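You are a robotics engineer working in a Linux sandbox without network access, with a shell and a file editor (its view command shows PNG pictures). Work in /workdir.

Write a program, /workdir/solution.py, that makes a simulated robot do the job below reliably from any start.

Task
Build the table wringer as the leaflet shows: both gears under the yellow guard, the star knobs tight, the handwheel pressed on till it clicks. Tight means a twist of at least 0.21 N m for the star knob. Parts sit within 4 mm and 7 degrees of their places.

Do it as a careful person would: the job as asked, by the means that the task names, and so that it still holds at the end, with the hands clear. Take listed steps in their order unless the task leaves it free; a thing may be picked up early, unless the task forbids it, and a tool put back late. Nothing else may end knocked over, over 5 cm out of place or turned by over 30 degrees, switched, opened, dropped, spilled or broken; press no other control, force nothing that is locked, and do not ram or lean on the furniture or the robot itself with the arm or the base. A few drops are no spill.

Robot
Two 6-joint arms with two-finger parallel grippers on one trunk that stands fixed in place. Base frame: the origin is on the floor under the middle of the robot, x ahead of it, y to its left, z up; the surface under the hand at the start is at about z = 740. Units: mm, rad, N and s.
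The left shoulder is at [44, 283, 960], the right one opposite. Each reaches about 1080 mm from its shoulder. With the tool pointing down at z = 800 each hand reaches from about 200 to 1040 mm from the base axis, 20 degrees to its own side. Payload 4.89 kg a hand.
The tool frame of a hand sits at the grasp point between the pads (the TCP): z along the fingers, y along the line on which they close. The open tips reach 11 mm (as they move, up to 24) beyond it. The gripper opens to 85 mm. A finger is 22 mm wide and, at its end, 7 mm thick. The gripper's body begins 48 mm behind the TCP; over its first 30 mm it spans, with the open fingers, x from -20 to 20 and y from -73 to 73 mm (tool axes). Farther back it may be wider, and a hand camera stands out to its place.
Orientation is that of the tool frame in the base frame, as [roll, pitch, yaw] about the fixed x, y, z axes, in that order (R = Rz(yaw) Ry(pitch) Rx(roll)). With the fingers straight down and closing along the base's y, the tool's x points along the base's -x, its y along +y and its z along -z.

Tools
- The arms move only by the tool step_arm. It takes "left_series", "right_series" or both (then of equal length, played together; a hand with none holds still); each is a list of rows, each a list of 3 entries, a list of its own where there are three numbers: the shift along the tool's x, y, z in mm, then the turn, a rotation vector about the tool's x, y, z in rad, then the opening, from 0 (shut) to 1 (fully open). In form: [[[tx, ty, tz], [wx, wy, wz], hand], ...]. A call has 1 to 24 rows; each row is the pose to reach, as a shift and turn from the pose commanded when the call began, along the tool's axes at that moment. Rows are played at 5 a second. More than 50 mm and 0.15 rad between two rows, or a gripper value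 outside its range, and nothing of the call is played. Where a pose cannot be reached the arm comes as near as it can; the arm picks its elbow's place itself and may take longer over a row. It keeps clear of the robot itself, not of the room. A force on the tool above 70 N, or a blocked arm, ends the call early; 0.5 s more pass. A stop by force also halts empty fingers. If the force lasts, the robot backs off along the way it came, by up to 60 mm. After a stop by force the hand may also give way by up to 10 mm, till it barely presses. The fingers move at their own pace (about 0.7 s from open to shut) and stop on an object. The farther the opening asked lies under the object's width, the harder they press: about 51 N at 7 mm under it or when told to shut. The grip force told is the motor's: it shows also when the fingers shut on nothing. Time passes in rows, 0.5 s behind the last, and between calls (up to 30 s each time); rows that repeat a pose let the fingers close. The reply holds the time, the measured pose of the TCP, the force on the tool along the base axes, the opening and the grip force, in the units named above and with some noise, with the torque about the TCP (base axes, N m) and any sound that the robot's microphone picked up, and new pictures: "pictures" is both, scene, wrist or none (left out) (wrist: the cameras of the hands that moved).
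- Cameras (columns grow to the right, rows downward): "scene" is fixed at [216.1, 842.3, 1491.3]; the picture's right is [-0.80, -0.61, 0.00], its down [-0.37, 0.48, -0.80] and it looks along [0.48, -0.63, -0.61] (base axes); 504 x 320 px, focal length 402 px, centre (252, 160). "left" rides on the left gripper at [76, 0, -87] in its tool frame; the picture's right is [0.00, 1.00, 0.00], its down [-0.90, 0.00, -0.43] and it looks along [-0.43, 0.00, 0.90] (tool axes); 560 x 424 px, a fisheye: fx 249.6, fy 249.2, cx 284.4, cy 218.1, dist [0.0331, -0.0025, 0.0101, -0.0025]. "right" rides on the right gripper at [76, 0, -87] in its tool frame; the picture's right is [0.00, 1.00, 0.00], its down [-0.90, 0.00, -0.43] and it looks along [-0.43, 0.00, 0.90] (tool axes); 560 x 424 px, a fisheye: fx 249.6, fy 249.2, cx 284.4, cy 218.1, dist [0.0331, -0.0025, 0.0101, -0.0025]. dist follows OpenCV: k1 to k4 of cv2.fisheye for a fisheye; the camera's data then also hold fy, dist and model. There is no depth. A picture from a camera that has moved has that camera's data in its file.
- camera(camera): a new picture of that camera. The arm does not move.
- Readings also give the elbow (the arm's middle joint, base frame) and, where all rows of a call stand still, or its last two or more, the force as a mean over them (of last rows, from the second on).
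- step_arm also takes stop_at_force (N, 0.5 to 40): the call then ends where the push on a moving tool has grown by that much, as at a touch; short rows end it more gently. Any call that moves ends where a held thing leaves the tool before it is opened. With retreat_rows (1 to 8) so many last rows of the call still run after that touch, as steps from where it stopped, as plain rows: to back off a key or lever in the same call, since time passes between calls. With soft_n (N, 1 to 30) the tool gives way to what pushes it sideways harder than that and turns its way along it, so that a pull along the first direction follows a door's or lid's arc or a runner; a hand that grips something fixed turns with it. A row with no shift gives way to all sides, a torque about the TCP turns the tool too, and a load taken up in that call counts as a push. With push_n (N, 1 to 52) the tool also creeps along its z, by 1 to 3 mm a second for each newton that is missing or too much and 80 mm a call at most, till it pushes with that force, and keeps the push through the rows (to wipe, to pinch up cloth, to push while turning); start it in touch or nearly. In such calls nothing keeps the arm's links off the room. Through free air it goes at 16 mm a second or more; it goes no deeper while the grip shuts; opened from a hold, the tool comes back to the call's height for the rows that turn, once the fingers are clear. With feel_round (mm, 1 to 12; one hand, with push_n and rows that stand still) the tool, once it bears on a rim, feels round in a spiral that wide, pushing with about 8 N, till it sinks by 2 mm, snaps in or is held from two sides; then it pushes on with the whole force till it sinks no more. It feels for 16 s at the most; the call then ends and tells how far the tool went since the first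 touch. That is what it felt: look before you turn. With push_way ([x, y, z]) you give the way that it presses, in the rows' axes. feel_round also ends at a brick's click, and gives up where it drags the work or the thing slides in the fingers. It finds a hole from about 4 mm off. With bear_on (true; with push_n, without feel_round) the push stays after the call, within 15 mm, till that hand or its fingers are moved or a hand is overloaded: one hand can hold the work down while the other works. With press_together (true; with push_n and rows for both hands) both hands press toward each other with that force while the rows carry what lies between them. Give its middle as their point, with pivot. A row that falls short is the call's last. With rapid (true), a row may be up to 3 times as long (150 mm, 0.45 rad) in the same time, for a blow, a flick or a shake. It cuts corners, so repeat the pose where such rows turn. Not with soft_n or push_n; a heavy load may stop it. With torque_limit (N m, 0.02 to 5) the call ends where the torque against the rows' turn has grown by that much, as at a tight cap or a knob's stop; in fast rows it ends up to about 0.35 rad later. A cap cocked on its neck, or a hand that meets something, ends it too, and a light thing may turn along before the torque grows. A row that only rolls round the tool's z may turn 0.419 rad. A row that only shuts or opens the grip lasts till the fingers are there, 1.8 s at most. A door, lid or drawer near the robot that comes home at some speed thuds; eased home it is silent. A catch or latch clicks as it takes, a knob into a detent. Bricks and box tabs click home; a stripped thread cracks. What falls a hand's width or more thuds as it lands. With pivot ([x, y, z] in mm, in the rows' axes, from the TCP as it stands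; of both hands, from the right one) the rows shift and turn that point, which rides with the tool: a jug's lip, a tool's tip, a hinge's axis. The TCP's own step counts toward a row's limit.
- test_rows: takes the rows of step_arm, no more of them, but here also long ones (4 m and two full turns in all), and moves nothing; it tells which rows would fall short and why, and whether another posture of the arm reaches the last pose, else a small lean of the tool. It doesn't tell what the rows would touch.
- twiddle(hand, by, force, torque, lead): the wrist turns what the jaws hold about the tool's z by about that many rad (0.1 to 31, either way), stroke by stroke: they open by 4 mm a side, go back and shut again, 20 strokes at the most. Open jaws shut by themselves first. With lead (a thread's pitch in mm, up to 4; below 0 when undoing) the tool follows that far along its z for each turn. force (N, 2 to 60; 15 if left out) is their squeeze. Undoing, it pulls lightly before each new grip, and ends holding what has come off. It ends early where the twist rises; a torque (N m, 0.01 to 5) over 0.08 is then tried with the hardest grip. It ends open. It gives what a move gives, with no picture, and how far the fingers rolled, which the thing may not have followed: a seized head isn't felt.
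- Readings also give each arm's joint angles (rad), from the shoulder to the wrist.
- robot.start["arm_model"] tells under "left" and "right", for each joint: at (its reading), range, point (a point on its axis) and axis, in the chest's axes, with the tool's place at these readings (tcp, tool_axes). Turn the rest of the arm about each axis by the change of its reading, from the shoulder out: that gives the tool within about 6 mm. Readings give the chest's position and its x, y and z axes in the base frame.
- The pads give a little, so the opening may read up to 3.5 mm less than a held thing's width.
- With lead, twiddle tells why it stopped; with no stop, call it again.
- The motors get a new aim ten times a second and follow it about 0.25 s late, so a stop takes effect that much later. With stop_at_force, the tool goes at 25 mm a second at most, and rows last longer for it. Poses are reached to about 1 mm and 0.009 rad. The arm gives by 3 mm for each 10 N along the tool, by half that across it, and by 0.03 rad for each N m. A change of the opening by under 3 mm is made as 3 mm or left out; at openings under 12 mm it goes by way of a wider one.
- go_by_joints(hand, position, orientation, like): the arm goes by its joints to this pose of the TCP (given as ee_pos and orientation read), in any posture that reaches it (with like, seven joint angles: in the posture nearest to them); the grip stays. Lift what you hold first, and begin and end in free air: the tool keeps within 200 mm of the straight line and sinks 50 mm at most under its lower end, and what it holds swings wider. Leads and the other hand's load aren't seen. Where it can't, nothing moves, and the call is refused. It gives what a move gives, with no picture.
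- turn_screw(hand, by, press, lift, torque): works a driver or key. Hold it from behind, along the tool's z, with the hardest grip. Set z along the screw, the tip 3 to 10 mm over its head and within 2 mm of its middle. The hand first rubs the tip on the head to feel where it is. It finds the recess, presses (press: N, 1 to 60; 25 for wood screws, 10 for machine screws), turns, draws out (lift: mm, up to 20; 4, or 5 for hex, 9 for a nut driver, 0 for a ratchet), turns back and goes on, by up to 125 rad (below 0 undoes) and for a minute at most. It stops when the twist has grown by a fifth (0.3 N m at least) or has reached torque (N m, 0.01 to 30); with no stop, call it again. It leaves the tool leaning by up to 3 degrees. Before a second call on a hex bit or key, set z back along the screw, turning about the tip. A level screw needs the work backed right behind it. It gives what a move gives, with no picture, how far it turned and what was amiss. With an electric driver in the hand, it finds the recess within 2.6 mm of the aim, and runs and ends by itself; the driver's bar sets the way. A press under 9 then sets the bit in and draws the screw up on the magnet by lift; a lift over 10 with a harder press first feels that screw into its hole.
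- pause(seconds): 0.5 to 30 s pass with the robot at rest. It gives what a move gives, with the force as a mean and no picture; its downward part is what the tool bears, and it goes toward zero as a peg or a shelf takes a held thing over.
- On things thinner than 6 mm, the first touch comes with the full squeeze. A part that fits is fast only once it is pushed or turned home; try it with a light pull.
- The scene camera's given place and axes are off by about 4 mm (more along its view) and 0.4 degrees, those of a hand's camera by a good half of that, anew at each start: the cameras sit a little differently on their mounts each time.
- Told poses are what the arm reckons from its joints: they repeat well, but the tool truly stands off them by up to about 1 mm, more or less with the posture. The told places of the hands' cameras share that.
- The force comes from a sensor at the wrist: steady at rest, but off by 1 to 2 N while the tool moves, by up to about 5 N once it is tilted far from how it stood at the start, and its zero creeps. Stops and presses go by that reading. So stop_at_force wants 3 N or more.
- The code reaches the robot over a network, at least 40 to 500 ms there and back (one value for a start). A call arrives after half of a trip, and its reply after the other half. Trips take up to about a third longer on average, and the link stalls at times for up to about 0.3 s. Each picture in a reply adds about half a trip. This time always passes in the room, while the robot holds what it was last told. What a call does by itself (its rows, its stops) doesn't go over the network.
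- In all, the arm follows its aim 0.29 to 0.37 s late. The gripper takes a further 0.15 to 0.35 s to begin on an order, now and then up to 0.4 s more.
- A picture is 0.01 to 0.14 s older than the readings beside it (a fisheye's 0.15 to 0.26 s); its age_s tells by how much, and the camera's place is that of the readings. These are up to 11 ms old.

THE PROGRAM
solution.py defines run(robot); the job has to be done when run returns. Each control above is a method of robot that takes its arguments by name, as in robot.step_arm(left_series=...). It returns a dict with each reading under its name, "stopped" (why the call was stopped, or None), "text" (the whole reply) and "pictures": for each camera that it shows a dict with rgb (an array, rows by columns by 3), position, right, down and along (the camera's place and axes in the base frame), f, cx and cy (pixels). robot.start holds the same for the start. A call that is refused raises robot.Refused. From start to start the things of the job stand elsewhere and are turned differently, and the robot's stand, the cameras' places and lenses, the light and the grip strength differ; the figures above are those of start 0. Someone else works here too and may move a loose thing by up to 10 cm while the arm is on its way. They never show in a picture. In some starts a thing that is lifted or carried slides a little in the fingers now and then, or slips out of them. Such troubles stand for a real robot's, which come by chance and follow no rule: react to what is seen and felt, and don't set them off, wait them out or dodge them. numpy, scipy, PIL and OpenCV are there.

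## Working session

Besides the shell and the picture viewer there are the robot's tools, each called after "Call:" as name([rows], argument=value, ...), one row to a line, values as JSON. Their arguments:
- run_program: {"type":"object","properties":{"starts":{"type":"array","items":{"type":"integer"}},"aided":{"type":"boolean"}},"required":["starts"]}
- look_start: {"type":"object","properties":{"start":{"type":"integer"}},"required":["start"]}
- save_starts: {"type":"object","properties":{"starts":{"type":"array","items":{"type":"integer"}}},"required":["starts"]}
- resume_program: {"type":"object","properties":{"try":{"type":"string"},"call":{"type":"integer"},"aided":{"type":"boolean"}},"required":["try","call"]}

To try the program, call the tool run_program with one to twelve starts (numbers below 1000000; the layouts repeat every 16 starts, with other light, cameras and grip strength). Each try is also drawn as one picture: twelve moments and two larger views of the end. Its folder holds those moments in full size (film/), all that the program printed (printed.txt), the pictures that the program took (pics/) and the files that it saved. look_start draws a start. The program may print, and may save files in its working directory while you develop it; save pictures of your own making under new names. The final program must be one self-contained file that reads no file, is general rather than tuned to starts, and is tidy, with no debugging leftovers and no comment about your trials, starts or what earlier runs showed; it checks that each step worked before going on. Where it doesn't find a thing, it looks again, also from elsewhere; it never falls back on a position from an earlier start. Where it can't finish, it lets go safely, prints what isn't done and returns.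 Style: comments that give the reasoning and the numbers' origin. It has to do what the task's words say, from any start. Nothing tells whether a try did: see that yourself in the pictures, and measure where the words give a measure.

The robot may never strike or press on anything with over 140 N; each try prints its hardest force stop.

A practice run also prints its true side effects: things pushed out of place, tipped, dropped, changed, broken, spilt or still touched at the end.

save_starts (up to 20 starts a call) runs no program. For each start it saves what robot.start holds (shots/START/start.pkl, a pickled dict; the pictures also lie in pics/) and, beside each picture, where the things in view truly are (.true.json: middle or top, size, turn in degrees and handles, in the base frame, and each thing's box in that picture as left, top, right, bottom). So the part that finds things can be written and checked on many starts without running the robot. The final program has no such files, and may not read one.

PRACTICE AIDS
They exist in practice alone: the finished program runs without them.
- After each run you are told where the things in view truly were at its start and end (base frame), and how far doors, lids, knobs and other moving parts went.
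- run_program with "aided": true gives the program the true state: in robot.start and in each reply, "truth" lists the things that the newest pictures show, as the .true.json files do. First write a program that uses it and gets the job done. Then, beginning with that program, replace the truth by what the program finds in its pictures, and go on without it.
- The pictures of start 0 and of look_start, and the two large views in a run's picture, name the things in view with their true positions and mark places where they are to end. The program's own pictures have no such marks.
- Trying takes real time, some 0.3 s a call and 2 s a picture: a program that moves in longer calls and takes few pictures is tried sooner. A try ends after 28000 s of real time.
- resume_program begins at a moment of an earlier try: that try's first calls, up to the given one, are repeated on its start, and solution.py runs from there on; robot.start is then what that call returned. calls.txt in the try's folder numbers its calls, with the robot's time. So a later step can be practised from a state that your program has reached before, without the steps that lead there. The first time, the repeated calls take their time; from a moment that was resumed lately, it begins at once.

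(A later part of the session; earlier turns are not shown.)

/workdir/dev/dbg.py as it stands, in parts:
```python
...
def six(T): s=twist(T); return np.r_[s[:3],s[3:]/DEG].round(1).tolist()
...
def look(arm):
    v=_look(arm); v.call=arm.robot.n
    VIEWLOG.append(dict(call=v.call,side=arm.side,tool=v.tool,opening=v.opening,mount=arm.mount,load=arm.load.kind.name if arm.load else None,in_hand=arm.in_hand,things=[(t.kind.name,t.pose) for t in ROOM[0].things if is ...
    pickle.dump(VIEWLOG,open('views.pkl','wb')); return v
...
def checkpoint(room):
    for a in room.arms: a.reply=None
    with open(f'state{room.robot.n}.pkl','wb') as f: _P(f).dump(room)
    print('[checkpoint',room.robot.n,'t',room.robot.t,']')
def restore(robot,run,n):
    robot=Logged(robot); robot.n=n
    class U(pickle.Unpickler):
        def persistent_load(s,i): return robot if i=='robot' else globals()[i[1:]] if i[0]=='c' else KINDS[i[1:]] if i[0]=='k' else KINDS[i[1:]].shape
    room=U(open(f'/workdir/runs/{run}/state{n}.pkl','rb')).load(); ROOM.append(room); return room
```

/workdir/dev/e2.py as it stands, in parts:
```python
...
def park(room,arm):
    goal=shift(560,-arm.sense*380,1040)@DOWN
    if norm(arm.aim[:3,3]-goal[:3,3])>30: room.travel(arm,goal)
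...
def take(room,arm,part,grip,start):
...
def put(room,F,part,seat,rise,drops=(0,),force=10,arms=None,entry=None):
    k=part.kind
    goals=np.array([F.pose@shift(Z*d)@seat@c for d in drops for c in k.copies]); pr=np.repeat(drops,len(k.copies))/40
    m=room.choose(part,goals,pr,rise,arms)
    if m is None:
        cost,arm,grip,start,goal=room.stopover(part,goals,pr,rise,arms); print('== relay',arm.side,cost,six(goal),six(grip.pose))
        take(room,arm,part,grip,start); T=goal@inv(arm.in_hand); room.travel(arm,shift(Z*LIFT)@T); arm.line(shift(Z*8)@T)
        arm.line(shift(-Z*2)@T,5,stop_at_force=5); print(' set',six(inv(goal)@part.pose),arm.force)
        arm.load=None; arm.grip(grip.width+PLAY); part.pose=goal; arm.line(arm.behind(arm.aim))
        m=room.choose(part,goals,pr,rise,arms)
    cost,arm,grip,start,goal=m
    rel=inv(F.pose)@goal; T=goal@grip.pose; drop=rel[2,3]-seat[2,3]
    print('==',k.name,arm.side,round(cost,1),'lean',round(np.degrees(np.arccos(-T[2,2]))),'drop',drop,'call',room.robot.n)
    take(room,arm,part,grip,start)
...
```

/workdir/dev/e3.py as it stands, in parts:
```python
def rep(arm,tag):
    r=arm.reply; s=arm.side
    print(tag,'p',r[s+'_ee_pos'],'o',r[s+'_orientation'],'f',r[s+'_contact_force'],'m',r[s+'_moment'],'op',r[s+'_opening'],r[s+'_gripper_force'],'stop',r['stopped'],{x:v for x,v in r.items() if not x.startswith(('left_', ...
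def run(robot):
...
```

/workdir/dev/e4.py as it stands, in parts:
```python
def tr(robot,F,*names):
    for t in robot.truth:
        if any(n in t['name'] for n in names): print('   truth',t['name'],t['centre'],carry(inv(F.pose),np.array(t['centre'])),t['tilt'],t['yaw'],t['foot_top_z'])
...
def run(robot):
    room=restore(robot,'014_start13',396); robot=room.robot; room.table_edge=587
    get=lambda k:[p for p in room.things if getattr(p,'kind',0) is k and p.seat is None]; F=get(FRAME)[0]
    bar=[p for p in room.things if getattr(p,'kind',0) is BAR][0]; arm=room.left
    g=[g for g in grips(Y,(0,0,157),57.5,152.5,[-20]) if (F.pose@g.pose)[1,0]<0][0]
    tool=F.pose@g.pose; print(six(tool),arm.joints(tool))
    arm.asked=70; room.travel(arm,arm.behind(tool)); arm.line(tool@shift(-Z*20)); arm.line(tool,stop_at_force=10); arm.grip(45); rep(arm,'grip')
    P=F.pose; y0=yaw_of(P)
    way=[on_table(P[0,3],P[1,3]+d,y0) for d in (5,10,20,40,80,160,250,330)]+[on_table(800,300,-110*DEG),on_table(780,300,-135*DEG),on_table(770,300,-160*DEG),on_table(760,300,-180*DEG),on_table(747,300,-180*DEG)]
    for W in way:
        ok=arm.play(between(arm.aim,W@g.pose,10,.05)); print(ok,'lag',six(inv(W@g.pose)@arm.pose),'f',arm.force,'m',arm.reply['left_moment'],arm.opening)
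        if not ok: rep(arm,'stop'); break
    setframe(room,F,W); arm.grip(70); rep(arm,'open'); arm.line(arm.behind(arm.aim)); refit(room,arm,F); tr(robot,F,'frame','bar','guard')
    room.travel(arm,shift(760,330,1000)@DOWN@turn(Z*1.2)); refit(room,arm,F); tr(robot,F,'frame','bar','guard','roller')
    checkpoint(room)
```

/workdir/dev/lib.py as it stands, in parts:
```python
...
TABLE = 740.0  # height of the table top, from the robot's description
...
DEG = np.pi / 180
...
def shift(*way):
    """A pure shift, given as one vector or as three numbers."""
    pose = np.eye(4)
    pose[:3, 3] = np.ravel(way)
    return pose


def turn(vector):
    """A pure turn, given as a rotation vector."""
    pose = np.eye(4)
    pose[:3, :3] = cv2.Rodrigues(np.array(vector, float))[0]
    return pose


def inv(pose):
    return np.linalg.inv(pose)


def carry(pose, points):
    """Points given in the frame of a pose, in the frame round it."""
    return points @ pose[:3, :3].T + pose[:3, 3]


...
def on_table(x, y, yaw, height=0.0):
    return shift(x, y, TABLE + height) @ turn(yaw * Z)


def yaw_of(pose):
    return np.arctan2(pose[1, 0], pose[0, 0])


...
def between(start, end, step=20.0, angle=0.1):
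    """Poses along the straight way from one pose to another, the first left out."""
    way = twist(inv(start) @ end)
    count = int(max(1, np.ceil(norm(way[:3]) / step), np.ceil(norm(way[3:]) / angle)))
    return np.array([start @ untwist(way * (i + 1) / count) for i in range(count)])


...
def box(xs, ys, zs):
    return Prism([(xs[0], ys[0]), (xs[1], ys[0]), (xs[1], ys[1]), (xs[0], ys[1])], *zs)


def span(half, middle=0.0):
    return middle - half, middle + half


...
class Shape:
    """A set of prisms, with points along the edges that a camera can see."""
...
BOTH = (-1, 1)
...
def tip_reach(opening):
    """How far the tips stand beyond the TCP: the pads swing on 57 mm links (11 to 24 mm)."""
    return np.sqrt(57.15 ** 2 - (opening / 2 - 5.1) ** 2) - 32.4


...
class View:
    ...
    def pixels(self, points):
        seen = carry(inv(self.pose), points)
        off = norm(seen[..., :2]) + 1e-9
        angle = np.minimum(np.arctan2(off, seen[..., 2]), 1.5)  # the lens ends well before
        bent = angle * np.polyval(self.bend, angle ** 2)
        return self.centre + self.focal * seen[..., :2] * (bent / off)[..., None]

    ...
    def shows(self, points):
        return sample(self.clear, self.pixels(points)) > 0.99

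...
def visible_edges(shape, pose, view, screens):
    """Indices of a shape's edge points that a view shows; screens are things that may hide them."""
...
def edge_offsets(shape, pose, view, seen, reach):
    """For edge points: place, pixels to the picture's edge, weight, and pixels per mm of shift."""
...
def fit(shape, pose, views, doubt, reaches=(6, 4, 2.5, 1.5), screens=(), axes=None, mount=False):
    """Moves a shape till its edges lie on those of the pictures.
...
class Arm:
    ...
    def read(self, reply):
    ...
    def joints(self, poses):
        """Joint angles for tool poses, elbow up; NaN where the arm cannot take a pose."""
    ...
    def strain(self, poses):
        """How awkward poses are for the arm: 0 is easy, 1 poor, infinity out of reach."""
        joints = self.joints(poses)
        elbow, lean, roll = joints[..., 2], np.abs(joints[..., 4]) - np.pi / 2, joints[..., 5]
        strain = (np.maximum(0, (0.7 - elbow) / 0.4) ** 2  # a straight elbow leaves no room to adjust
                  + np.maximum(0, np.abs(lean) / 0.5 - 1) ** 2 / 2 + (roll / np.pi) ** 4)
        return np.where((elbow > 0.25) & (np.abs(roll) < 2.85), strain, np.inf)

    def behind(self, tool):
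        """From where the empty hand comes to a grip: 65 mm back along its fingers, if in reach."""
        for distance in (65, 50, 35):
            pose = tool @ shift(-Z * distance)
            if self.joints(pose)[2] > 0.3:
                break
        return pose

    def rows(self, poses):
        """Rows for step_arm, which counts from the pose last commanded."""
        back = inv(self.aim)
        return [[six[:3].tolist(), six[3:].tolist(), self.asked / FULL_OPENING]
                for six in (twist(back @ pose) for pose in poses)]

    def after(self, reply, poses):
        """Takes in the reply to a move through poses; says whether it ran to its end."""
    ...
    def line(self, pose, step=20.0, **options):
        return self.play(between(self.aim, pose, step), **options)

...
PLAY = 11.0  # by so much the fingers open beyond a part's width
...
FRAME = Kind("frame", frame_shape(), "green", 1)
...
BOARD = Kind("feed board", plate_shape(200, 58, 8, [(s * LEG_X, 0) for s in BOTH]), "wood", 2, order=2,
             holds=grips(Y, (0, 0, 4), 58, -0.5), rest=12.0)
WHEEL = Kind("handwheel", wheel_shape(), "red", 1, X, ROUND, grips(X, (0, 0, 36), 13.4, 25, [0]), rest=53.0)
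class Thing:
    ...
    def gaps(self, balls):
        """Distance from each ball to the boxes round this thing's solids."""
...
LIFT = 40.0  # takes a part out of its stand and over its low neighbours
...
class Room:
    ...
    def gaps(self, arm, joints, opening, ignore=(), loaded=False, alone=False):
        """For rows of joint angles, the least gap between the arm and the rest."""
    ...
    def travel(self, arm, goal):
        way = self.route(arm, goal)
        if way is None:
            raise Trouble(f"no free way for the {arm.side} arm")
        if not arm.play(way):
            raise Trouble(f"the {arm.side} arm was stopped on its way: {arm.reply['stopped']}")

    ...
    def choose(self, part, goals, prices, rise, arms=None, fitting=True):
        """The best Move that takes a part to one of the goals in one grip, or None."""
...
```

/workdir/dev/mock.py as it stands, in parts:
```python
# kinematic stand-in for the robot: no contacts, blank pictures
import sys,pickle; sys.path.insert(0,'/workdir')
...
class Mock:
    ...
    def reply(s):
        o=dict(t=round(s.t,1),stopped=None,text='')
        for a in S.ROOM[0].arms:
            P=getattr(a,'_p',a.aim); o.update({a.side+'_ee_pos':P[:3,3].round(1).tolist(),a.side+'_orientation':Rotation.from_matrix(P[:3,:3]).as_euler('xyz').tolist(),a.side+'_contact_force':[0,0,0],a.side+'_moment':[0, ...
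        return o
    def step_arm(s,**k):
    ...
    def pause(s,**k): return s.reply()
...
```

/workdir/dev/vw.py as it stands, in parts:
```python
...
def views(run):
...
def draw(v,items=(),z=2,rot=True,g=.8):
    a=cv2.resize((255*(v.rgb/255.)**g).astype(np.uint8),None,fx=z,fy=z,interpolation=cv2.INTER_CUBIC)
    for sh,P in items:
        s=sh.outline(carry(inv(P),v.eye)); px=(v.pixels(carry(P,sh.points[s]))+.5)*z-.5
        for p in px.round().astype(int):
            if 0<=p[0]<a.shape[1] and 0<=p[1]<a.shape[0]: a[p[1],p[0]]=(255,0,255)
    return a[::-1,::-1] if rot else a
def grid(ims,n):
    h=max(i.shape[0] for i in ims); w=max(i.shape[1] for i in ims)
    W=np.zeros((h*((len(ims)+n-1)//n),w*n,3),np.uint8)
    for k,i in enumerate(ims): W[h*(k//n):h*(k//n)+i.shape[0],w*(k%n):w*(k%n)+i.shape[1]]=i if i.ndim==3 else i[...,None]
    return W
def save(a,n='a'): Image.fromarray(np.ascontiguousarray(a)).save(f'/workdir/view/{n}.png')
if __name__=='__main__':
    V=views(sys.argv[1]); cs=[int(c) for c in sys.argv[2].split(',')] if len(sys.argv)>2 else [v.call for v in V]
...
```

View /workdir/view/a.png

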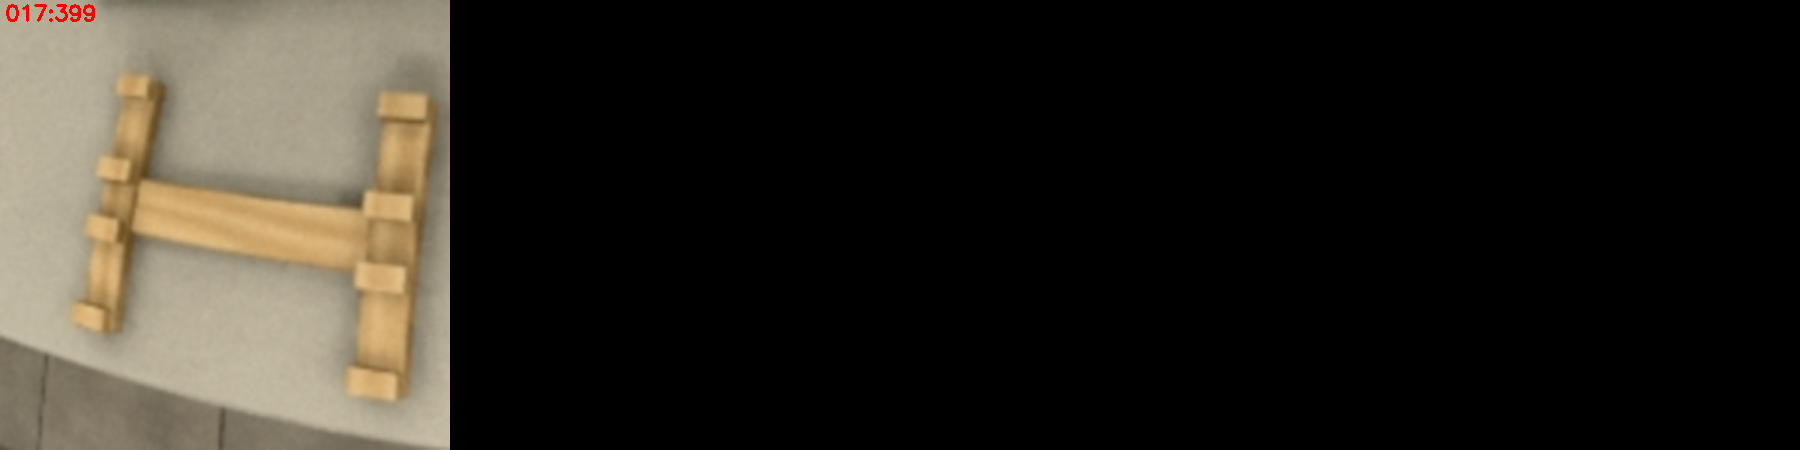

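```bash
cd /workdir/dev; cat > pf.py <<'E'
from vw import *
from scipy.optimize import minimize
def score(shape,pose,V,reach=3):
    s=n=0
    for v in V:
        seen=visible_edges(shape,pose,v,[])
        if len(seen)<5: continue
        _,o,sh,w,_=edge_offsets(shape,pose,v,seen,reach); s+=np.sum(sh*np.sqrt(w)*np.exp(-(o/(reach/3))**2)); n+=sh.sum()
    return s/max(n,1)
def tune(make,p,pose,V,doubt,steps=(2,1,.5,.25)):
    p=np.array(p,float)
    for st in steps:
        for rep in range(2):
            pose,f=fit(make(p),pose,V,doubt,(6,4,3,2)); r=3+2*st; best=score(make(p),pose,V,r)
            for i in range(len(p)):
                for d in (st,-st):
                    q=p.copy(); q[i]+=d; s=score(make(q),pose,V,r)
                    if s>best: best,p=s,q; break
        print(st,p,six(pose),round(f,2),flush=True)
    return p,pose
if __name__=='__main__':
    V=[v for v in views('018_start13') if v.call in(399,405,407,411,414,417,420)]+[v for v in views('017_start13') if v.call in(399,401,403)]
    def make(p):
        rx,w,h,H,a,b,t,cw,ch=p
        return Shape([box(span(w,s*rx),span(b+t),(0,h)) for s in BOTH]+[box(span(w,s*rx),span(t,u*y),(h,H)) for s in BOTH for u in BOTH for y in(a,b)]+[box(span(rx-w),span(cw),(0,ch))],1.5)
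    p,P=tune(make,[55,8,8,14,13,51,4,12,6],on_table(663.5,0,-91*DEG),V,[5,5,.01,.0001,.0001,.03])
    ims=[]
    for v in V:
        if v.shows(P[None,:3,3])[0]:
            a=draw(v,[(make(p),P)],3,False); c=(v.pixels(P[:3,3])*3).astype(int); ims.append(a[max(0,c[1]-200):c[1]+200,max(0,c[0]-220):c[0]+220])
    save(grid(ims,4))
E
python pf.py
```

```text
2 [55.  6.  4. 10. 15. 51.  4. 12.  4.] [663.9, -1.6, 740.0, -0.0, 0.0, -90.2] 0.45
1 [56.  4.  4. 10. 15. 51.  4. 11.  4.] [663.6, -2.6, 740.0, -0.0, 0.0, -90.2] 0.6
0.5 [56.5  4.   4.  10.5 14.5 51.5  3.5 11.5  4. ] [663.7, -2.5, 740.0, 0.0, 0.0, -90.2] 0.64
0.25 [56.5   4.    4.   10.5  14.75 51.5   3.5  11.5   4.  ] [663.7, -2.4, 740.0, 0.0, 0.0, -90.2] 0.64
```

View /workdir/view/a.png

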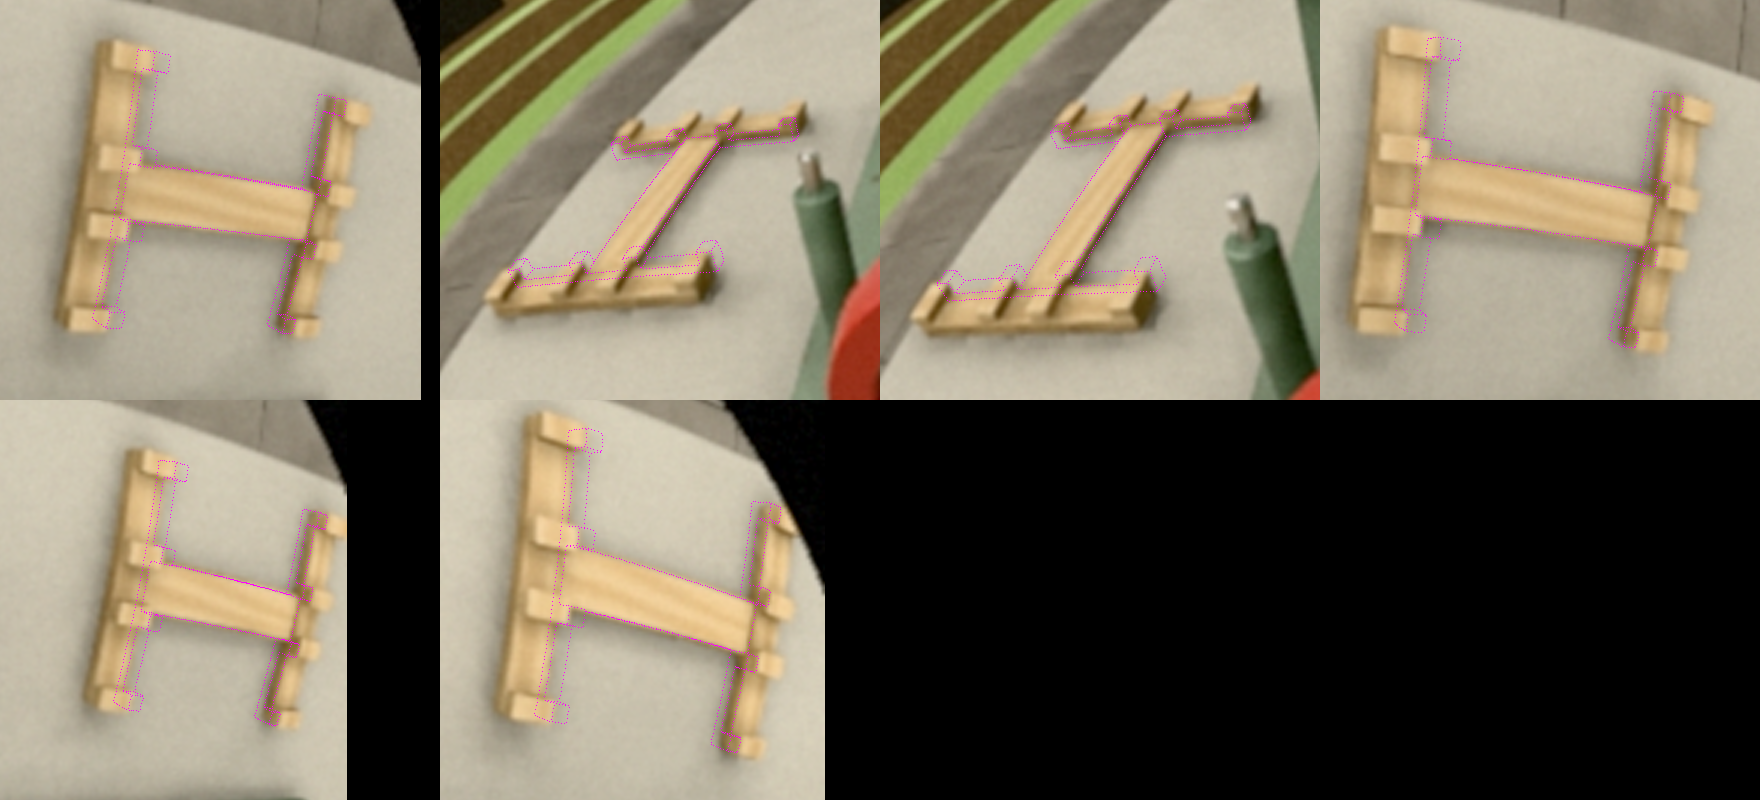

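```bash
cd /workdir/dev; sed -i 's/\[55,8,8,14,13,51,4,12,6\],on_table(663.5,0,-91\*DEG)/[65,8,8,14,13,51,4,12,4],on_table(663.5,-3,-90.5*DEG)/; s/steps=(2,1,.5,.25)/steps=(1,.5,.25)/' pf.py; python pf.py
```

```text
1 [67.  8.  9. 13. 13. 51.  4. 11.  4.] [663.7, -7.7, 740.0, 0.0, 0.0, -90.2] 0.62
0.5 [68.   9.   9.5 13.  13.  51.   4.5 11.5  4. ] [663.7, -8.4, 740.0, 0.0, 0.0, -90.2] 0.66
0.25 [68.5   9.5   9.25 13.   13.   51.25  4.5  11.5   4.  ] [663.7, -7.6, 740.0, 0.0, 0.0, -90.2] 0.69
```

View /workdir/view/a.png

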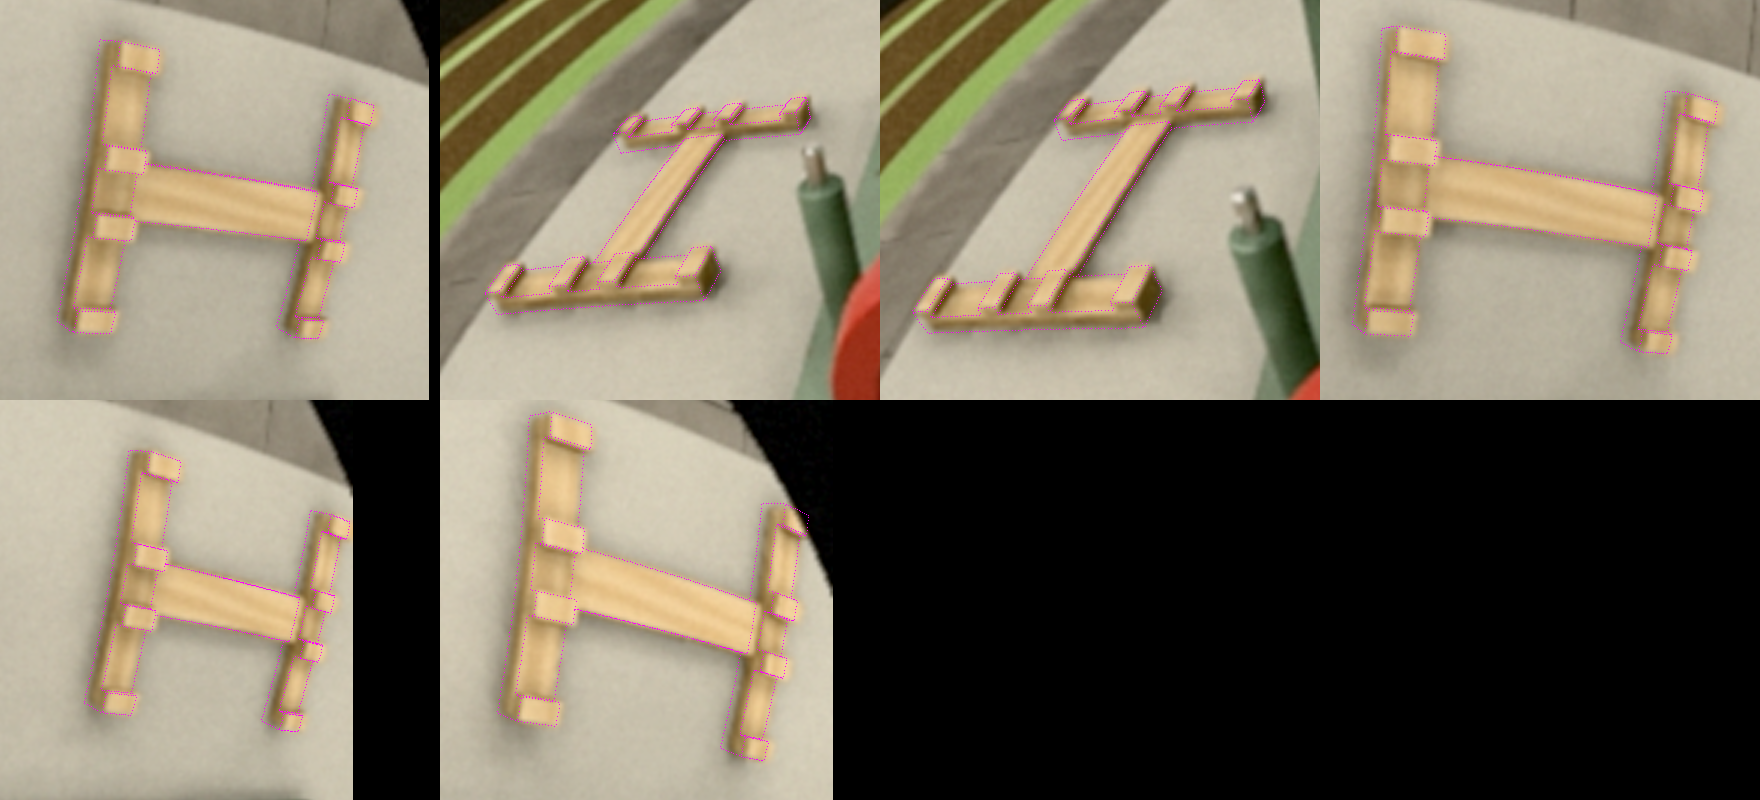

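```bash
cd /workdir/dev; cat > e8.py <<'E'
REST_SHAPE=Shape([box(span(9.5,s*69),span(55.7),(0,8.5)) for s in BOTH]+[box(span(9.5,s*69),span(4.5,u*y),(8.5,13.5)) for s in BOTH for u in BOTH for y in(13,51.2)]+[box(span(59.5),span(11.5),(0,4))],1.5)
def both(room,ways,**o):
    r=room.robot.step_arm(**{a.side+'_series':a.rows(w) for a,w in zip(room.arms,ways)},**o)
    ok=True
    for a,w in zip(room.arms,ways): a.reply=r; ok&=a.after(r,w)
    return ok
def pinch(s,a,b,c,side):
    z=np.array([-s*np.sin(a),0,-np.cos(a)]); u=np.array([-s*np.cos(a),0,np.sin(a)]); x=side*Y
    P=shift(-z*tip_reach(0)-7*u); P[:3,:3]=np.c_[x,np.cross(z,x),z]
    return shift(s*100,c,4.5)@turn(-X*side*b)@P
def run(robot):
    room=restore(robot,'014_start13',396); robot=room.robot; room.table_edge=587
    get=lambda k:[p for p in room.things if getattr(p,'kind',0) is k and p.seat is None]; F=get(FRAME)[0]
    rest=[t for t in room.things if not isinstance(t,Part)][0]; rest.shape=REST_SHAPE; rest.pose=on_table(663.7,-7.6,-90.2*DEG)
    get(WHEEL)[0].pose=on_table(699.4,-266.6,-91*DEG,51.3)
    for far,a,b,c in((1,50,12,8),(-1,45,0,0)):
        B=min(get(BOARD),key=lambda p:-p.pose[1,3])
        spot=on_table(rest.pose[0,3]+10,rest.pose[1,3]+20,yaw_of(F.pose),13.5)
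        cost,arm,grip,start,goal=room.choose(B,spot@BOARD.copies,np.zeros(2),LIFT); print('== relay',arm.side,cost)
        take(room,arm,B,grip,start); T=goal@inv(arm.in_hand); room.travel(arm,shift(Z*LIFT)@T); arm.line(shift(Z*8)@T)
        arm.line(shift(-Z*2)@T,5,stop_at_force=5); print(' set',six(inv(goal)@B.pose),arm.force)
        arm.load=None; arm.grip(grip.width+PLAY); B.pose=spot; arm.line(arm.behind(arm.aim)); park(room,arm)
        G=[pinch(s,a*DEG,b*DEG,c*far,-1) for s in BOTH]
        seat=shift(0,far*63,72)
        for arm,g,s in zip(room.arms,G,BOTH):
            print(arm.side,[ (arm.strain(P@g).round(2),room.gaps(arm,arm.joints((P@g)[None]),0,[B],alone=True).round(1)) for P in(spot,F.pose@shift(Z*120)@seat,F.pose@shift(Z*50)@seat,F.pose@seat)])
            arm.asked=0; room.travel(arm,spot@shift(s*25,0,25)@g)
        V=[a_.look() for a_ in room.arms]
        B.pose,f=fit(B.shape,spot,V,[3,3,1,.002,.002,.03],(6,4,3,2,1.5)); print('board',six(inv(spot)@B.pose),f); tr(robot,F,'feed')
        both(room,[between(arm.aim,B.pose@shift(s*4,0,0)@g,15) for arm,g,s in zip(room.arms,G,BOTH)])
        def show(tag):
            print(tag,robot.n,robot.t,room.left.reply['stopped'],{x:v for x,v in room.left.reply.items() if not x.startswith(('left_','right_','left joints','right joints','chest','pictures','truth','text','stopped','taken'))})
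            for arm,g in zip(room.arms,G): print('    ',arm.side,six(inv(seat)@inv(F.pose)@arm.pose@inv(g)),arm.force@F.pose[:3,:3])
        def move(ds,step=25,**o):
            for arm in room.arms: arm.aim=arm.pose
            n=int(max(map(norm,ds))/step)+1
            return both(room,[[shift(d*min(1,(i+1)/n))@arm.aim for i in range(n+1)] for arm,d in zip(room.arms,ds)],press_together=True,push_n=12,**o)
        show('near'); move([0*Z]*2); show('pressed'); move([0*Z]*2); show('pressed'); move([40*Z]*2); show('lifted')
        room.left.reply=robot.pause(seconds=3)
        for arm in room.arms: arm.read(room.left.reply)
        show('paused')
        H=[inv(g) for g in G]; FP=[F.pose,F.pose]
        def sight2(frame):
            for i,(arm,s) in enumerate(zip(room.arms,BOTH)):
                v=arm.look(); P=arm.pose@H[i]; others=[t for t in room.things if t is not B]
                Q,g=fit(B.shape,P,[v],[1.5,1.5,1.5,.05,.02,.02],(6,4,3,2,1.5),others,axes=P@shift(s*90,0,4)); H[i]=inv(arm.pose)@Q; B.pose=Q
                print('  sight',v.call,arm.side,'board',six(shift(-s*80,0,0)@inv(P)@Q@shift(s*80,0,0)),round(g,2))
                if frame:
                    Q,f=fit(F.shape,FP[i],[v],[2,2,.7,.001,.001,.01],(5,3,2,1.5),[t for t in room.things if t is not F]); print('      frame',six(inv(F.pose)@Q),round(f,2)); FP[i]=Q
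            tr(robot,F,'feed')
        def goto(h,dy=0,**o):
            ds=[carry(FP[i]@seat,np.array([s*80,dy,h]))-carry(arm.pose@H[i],np.array([s*80,0,0])) for i,(arm,s) in enumerate(zip(room.arms,BOTH))]
            e=F.pose[:3,0]; m=(ds[0]+ds[1])@e/2; print('  goto',h,[d@F.pose[:3,:3] for d in ds])
            return move([d+e*(m-d@e) for d in ds],**o)
        sight2(False)
        if far>0:
            move([(TABLE+205-room.left.pose[2,3]+room.left.pose[2,3]-B.pose[2,3])*Z]*2); show('up'); goto(133,3); show('over')
        else:
            move([(TABLE+110-B.pose[2,3])*Z]*2); show('up')
        goto(32,2); show('hover'); sight2(True); goto(16); show('low'); sight2(True); goto(14); show('low2')
        checkpoint(room)
        goto(7,step=3); show('entered'); tr(robot,F,'feed'); sight2(True)
        move([-6*Z]*2,step=3); show('seated')
        for arm in room.arms: arm.aim=arm.pose
        both(room,[between(arm.aim,shift(F.pose[:3,0]*s*25+Z*10)@arm.aim,10) for arm,s in zip(room.arms,BOTH)]); show('off')
        for arm in room.arms: arm.look()
        tr(robot,F,'feed'); B.seat=seat; B.pose=F.pose@seat
        for arm in room.arms: park(room,arm)
        checkpoint(room)
E
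./build.sh dbg.py e2.py e3.py e4.py e5.py e8.py && python mock.py 13 2>&1 | cut -c1-250 | grep -v "^  *\(left\|right\) \[.*0. 0. 0.\]$" | head -70
```

```text
1192 ../solution.py
== relay right 0.05652059483602043
 look 399 feed board moved [0.0, 0.0, 0.0, 0.0, 0.0, 0.0] 0.0
 grip True off [0.   0.   0.01] [-0. -0.  0.] open 50.0 0 f [0 0 0]
 lifted f [0 0 0] 50.0 [0, 0, 0]
 set [0.0, 0.0, -2.0, 0.0, 0.0, 0.0] [0 0 0]
left [(np.float64(0.28), array([9.7])), (np.float64(0.25), array([25.5])), (np.float64(0.25), array([11.6])), (np.float64(0.25), array([11.4]))]
right [(np.float64(0.3), array([1.9])), (np.float64(0.3), array([29.3])), (np.float64(0.3), array([18.5])), (np.float64(0.3), array([12.8]))]
board [0.0, 0.0, 0.0, 0.0, 0.0, 0.0] 0.0
near 415 37.8 None {'t': 37.8}
pressed 416 40.6 None {'t': 40.6}
pressed 417 43.4 None {'t': 43.4}
lifted 418 46.6 None {'t': 46.6}
paused 419 46.6 None {'t': 46.6}
  sight 420 left board [0.0, -0.0, 0.0, 0.0, 0.0, 0.0] 0.0
  sight 421 right board [0.0, 0.0, 0.0, -0.0, -0.0, 0.0] 0.0
up 422 51.8 None {'t': 51.8}
  goto 133 [array([ 64.55, 240.49,   0.28]), array([ 56.56, 240.48,   0.36])]
over 423 58.2 None {'t': 58.2}
  goto 32 [array([   4.03,   -1.02, -100.99]), array([  -3.97,   -1.03, -101.01])]
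hover 424 62.6 None {'t': 62.6}
  sight 425 left board [-0.0, 0.0, 0.0, 0.0, -0.0, 0.0] 0.0
      frame [0.0, -0.0, 0.0, 0.0, 0.0, 0.0] 0.0
  sight 426 right board [0.0, 0.0, -0.0, -0.0, -0.0, 0.0] 0.0
      frame [0.0, -0.0, 0.0, 0.0, 0.0, 0.0] 0.0
  goto 16 [array([  4.04,  -2.  , -15.99]), array([ -3.96,  -2.01, -16.01])]
low 427 65.4 None {'t': 65.4}
  sight 428 left board [0.0, 0.0, 0.0, 0.0, 0.0, -0.0] 0.0
      frame [0.0, -0.0, 0.0, 0.0, 0.0, 0.0] 0.0
  sight 429 right board [0.0, 0.0, 0.0, -0.0, -0.0, 0.0] 0.0
      frame [0.0, -0.0, 0.0, 0.0, 0.0, 0.0] 0.0
  goto 14 [array([ 3.95, -0.  , -1.98]), array([-4.04, -0.01, -2.  ])]
low2 430 68.2 None {'t': 68.2}
[checkpoint 430 t 68.2 ]
  goto 7 [array([ 3.95, -0.  , -6.98]), array([-4.04, -0.02, -7.  ])]
entered 431 71.8 None {'t': 71.8}
  sight 432 left board [0.0, 0.0, -0.0, 0.0, -0.0, -0.0] 0.0
      frame [0.0, -0.0, 0.0, 0.0, 0.0, 0.0] 0.0
  sight 433 right board [0.0, -0.0, -0.0, -0.0, 0.0, -0.0] 0.0
      frame [0.0, -0.0, 0.0, 0.0, 0.0, 0.0] 0.0
seated 434 75.4 None {'t': 75.4}
off 435 78.6 None {'t': 78.6}
[checkpoint 439 t 85.4 ]
== relay right 0.03216725767318857
 look 441 feed board moved [0.0, 0.0, 0.0, 0.0, 0.0, 0.0] 0.0
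 grip True off [0.   0.   0.01] [-0. -0.  0.] open 50.0 0 f [0 0 0]
 lifted f [0 0 0] 50.0 [0, 0, 0]
 set [0.0, 0.0, -2.0, 0.0, 0.0, 0.0] [0 0 0]
left [(np.float64(0.16), array([11.8])), (np.float64(0.16), array([26.7])), (np.float64(0.16), array([15.6])), (np.float64(0.16), array([9.8]))]
right [(np.float64(0.16), array([7.4])), (np.float64(0.15), array([28.2])), (np.float64(0.15), array([15.6])), (np.float64(0.15), array([9.8]))]
board [0.0, 0.0, 0.0, 0.0, 0.0, 0.0] 0.0
near 457 120.4 None {'t': 120.4}
pressed 458 123.2 None {'t': 123.2}
pressed 459 126.0 None {'t': 126.0}
lifted 460 129.2 None {'t': 129.2}
paused 461 129.2 None {'t': 129.2}
  sight 462 left board [0.0, -0.0, -0.0, 0.0, -0.0, 0.0] 0.0
  sight 463 right board [0.0, 0.0, -0.0, -0.0, 0.0, 0.0] 0.0
up 464 132.8 None {'t': 132.8}
  goto 32 [array([ 64.6 , 113.34,  -5.7 ]), array([ 56.62, 113.42,  -5.62])]
hover 465 137.6 None {'t': 137.6}
  sight 466 left board [0.0, -0.0, -0.0, 0.0, 0.0, 0.0] 0.0
      frame [0.0, -0.0, 0.0, 0.0, 0.0, 0.0] 0.0
  sight 467 right board [0.0, 0.0, 0.0, 0.0, 0.0, 0.0] 0.0
      frame [0.0, -0.0, 0.0, 0.0, 0.0, 0.0] 0.0
  goto 16 [array([  3.97,  -1.99, -15.97]), array([ -4.01,  -2.01, -15.99])]
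low 468 140.4 None {'t': 140.4}
  sight 469 left board [0.0, -0.0, -0.0, 0.0, -0.0, 0.0] 0.0
      frame [0.0, -0.0, 0.0, 0.0, 0.0, 0.0] 0.0
  sight 470 right board [-0.0, -0.0, -0.0, -0.0, 0.0, 0.0] 0.0
      frame [0.0, -0.0, 0.0, 0.0, 0.0, 0.0] 0.0
```

```bash
cd /workdir/dev; sed -i 's/rest.pose\[1,3\]+20/rest.pose[1,3]+27/' e8.py; ./build.sh dbg.py e2.py e3.py e4.py e5.py e8.py && python mock.py 13 2>&1 | cut -c1-250 | grep "float64\|UNR\|Error"
```

```text
1192 ../solution.py
left [(np.float64(0.28), array([9.7])), (np.float64(0.25), array([25.5])), (np.float64(0.25), array([11.6])), (np.float64(0.25), array([11.4]))]
right [(np.float64(0.29), array([3.7])), (np.float64(0.3), array([29.3])), (np.float64(0.3), array([18.5])), (np.float64(0.3), array([12.8]))]
left [(np.float64(0.16), array([11.8])), (np.float64(0.16), array([26.7])), (np.float64(0.16), array([15.6])), (np.float64(0.16), array([9.8]))]
right [(np.float64(0.16), array([5.1])), (np.float64(0.15), array([28.2])), (np.float64(0.15), array([15.6])), (np.float64(0.15), array([9.8]))]
```

Call:
resume_program(try="014_start13", call=396, aided=true)

```text
start 13: the program ran to its end; ended at 955 s after 84 calls; force stops 0; side effects: none; picture: runs/019_start13/film.png
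truly, at the start (base frame, mm): wringer frame middle [851.0, -24.0, 827.0], turned -87.0 degrees; drip pan middle [938.0, 333.0, 748.0], turned -14.0 degrees; bronze bearing block middle [829.0, 245.0, 750.0], turned 141.0 degrees; black pressure block middle [784.0, -543.0, 754.0], turned -157.0 degrees; red spring middle [687.0, 231.0, 750.0], turned -79.0 degrees; bronze bearing block middle [1015.0, -16.0, 750.0], turned -122.0 degrees; black pressure block middle [723.0, -444.0, 754.0], turned 1.0 degrees; red spring middle [619.0, 224.0, 750.0], turned -4.0 degrees; cream roller middle [695.0, -7.0, 766.0], turned -1.0 degrees; blue roller middle [632.0, 7.0, 766.0], turned -1.0 degrees; feed board middle [937.0, -295.0, 756.0], turned 3.0 degrees; feed board middle [941.0, -385.0, 756.0], turned 3.0 degrees; yellow gear guard middle [972.0, 160.0, 784.0], turned -6.0 degrees; top bar middle [828.0, 489.0, 746.0], turned -161.0 degrees; star knob middle [769.0, 209.0, 749.0], turned 135.0 degrees; star knob middle [641.0, 531.0, 749.0], turned 71.0 degrees
truly, at the end (base frame, mm): wringer frame middle [851.0, -24.0, 827.0], turned -87.0 degrees; drip pan middle [851.0, -39.0, 762.0], turned -87.0 degrees; bronze bearing block middle [846.0, 75.0, 786.0], turned 93.0 degrees; black pressure block middle [845.0, 76.0, 863.0], turned -87.0 degrees; bronze bearing block middle [858.0, -153.0, 786.0], turned -87.0 degrees; black pressure block middle [859.0, -153.0, 865.0], turned 93.0 degrees; red spring middle [859.0, -153.0, 880.0], turned -41.0 degrees; cream roller middle [852.0, -42.0, 805.0], turned 1.0 degrees; blue roller middle [851.0, -28.0, 841.0], turned -1.0 degrees; feed board middle [914.0, -35.0, 818.0], turned 93.0 degrees; feed board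 middle [941.0, -379.0, 756.0], turned 3.0 degrees; yellow gear guard middle [844.0, 102.0, 822.0], turned -87.0 degrees; top bar middle [852.0, -39.0, 896.0], turned 93.0 degrees; star knob middle [867.0, 77.0, 911.0], turned 142.0 degrees; star knob middle [641.0, 531.0, 749.0], turned 71.0 degrees; red handwheel middle [699.0, -280.0, 793.0], turned 179.0 degrees
right board [-0.1, -0.7, 0.1, -2.4, 0.8, 0.5] 0.17
      frame [-0.1, 0.8, -0.3, 0.0, -0.0, 0.2] 0.59
   truth feed board [914.0, -35.0, 818.0] [-0.47 63.07 77.82] 0 93.0 [814.0, 822.0]
   truth feed board [941.0, -379.0, 756.0] [344.45  71.72  15.66] 0 3.0 [752.0, 760.0]
  goto 16 [array([-43.77,   0.39, -14.5 ]), array([ 43.52,  -0.18, -16.18])]
low 468 940.0 None {'t': 940.0}
     left [50.5, 1.4, 17.8, -0.2, -0.2, -0.8] [-1.27  0.57  1.7 ]
     right [-50.7, 2.5, 17.1, -0.0, 0.7, -0.0] [-0.16  0.81 -0.1 ]
  sight 469 left board [-0.5, 1.7, 1.4, 4.6, -0.3, 0.6] 0.26
      frame [-0.6, 0.5, 0.4, 0.0, 0.0, 0.2] 0.49
  sight 470 right board [0.2, -0.3, 0.2, -4.0, 0.9, 0.8] 0.22
      frame [-0.1, 0.8, -0.5, 0.0, -0.0, 0.1] 0.6
   truth feed board [914.0, -35.0, 818.0] [-0.47 63.07 77.82] 0 93.0 [814.0, 822.0]
   truth feed board [941.0, -379.0, 756.0] [344.45  71.72  15.66] 0 3.0 [752.0, 760.0]
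  goto 14 [array([-50.6 ,  -2.03,  -2.67]), array([50.8 ,  0.18, -2.97])]
low2 471 942.2 None {'t': 942.2}
     left [57.4, 0.5, 17.3, 0.0, -0.5, -0.6] [-5.45  0.99  2.5 ]
     right [-54.3, 5.2, 17.6, 0.1, 1.5, -0.8] [7.82 0.18 1.4 ]
[checkpoint 471 t 942.2 ]
  goto 7 [array([-57.54,  -0.82,  -8.71]), array([54.39, -1.47, -9.27])]
entered 472 944.1 None {'t': 944.1}
     left [56.4, 2.0, 13.7, 1.0, 0.3, -0.6] [-8.29  2.13 16.41]
     right [-54.8, 6.0, 14.2, 0.7, 1.6, -1.1] [15.59  4.87 12.4 ]
   truth feed board [914.0, -35.0, 818.0] [-0.47 63.07 77.82] 0 93.0 [814.0, 822.0]
   truth feed board [941.0, -379.0, 756.0] [344.45  71.72  15.66] 0 3.0 [752.0, 760.0]
  sight 473 left board [-0.2, 0.9, 1.1, 1.7, -0.1, -0.2] 0.29
      frame [-0.5, 0.4, 0.7, 0.0, 0.0, 0.2] 0.5
  sight 474 right board [0.5, 1.0, 0.3, -1.5, -0.9, 0.6] 0.28
      frame [-0.2, 0.7, -0.6, 0.0, -0.0, 0.1] 0.6
   truth feed board [914.0, -35.0, 818.0] [-0.47 63.07 77.82] 0 93.0 [814.0, 822.0]
   truth feed board [941.0, -379.0, 756.0] [344.45  71.72  15.66] 0 3.0 [752.0, 760.0]
seated 475 946.8 None {'t': 946.8}
     left [55.6, 2.1, 11.2, 1.7, 0.9, -0.7] [-9.41  3.49 25.51]
     right [-53.4, 7.0, 11.4, 1.4, 0.9, -1.0] [16.32  3.42 20.69]
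off 476 948.2 None {'t': 948.2}
     left [45.3, -3.9, 17.1, 0.3, -1.5, -1.5] [23.99  2.92  8.59]
     right [-46.3, 1.6, 14.1, 0.2, 1.6, 0.0] [-24.59   2.71   7.21]
   truth feed board [914.0, -35.0, 818.0] [-0.47 63.07 77.82] 0 93.0 [814.0, 822.0]
   truth feed board [941.0, -379.0, 756.0] [344.45  71.72  15.66] 0 3.0 [752.0, 760.0]
[checkpoint 480 t 955.2 ]
```

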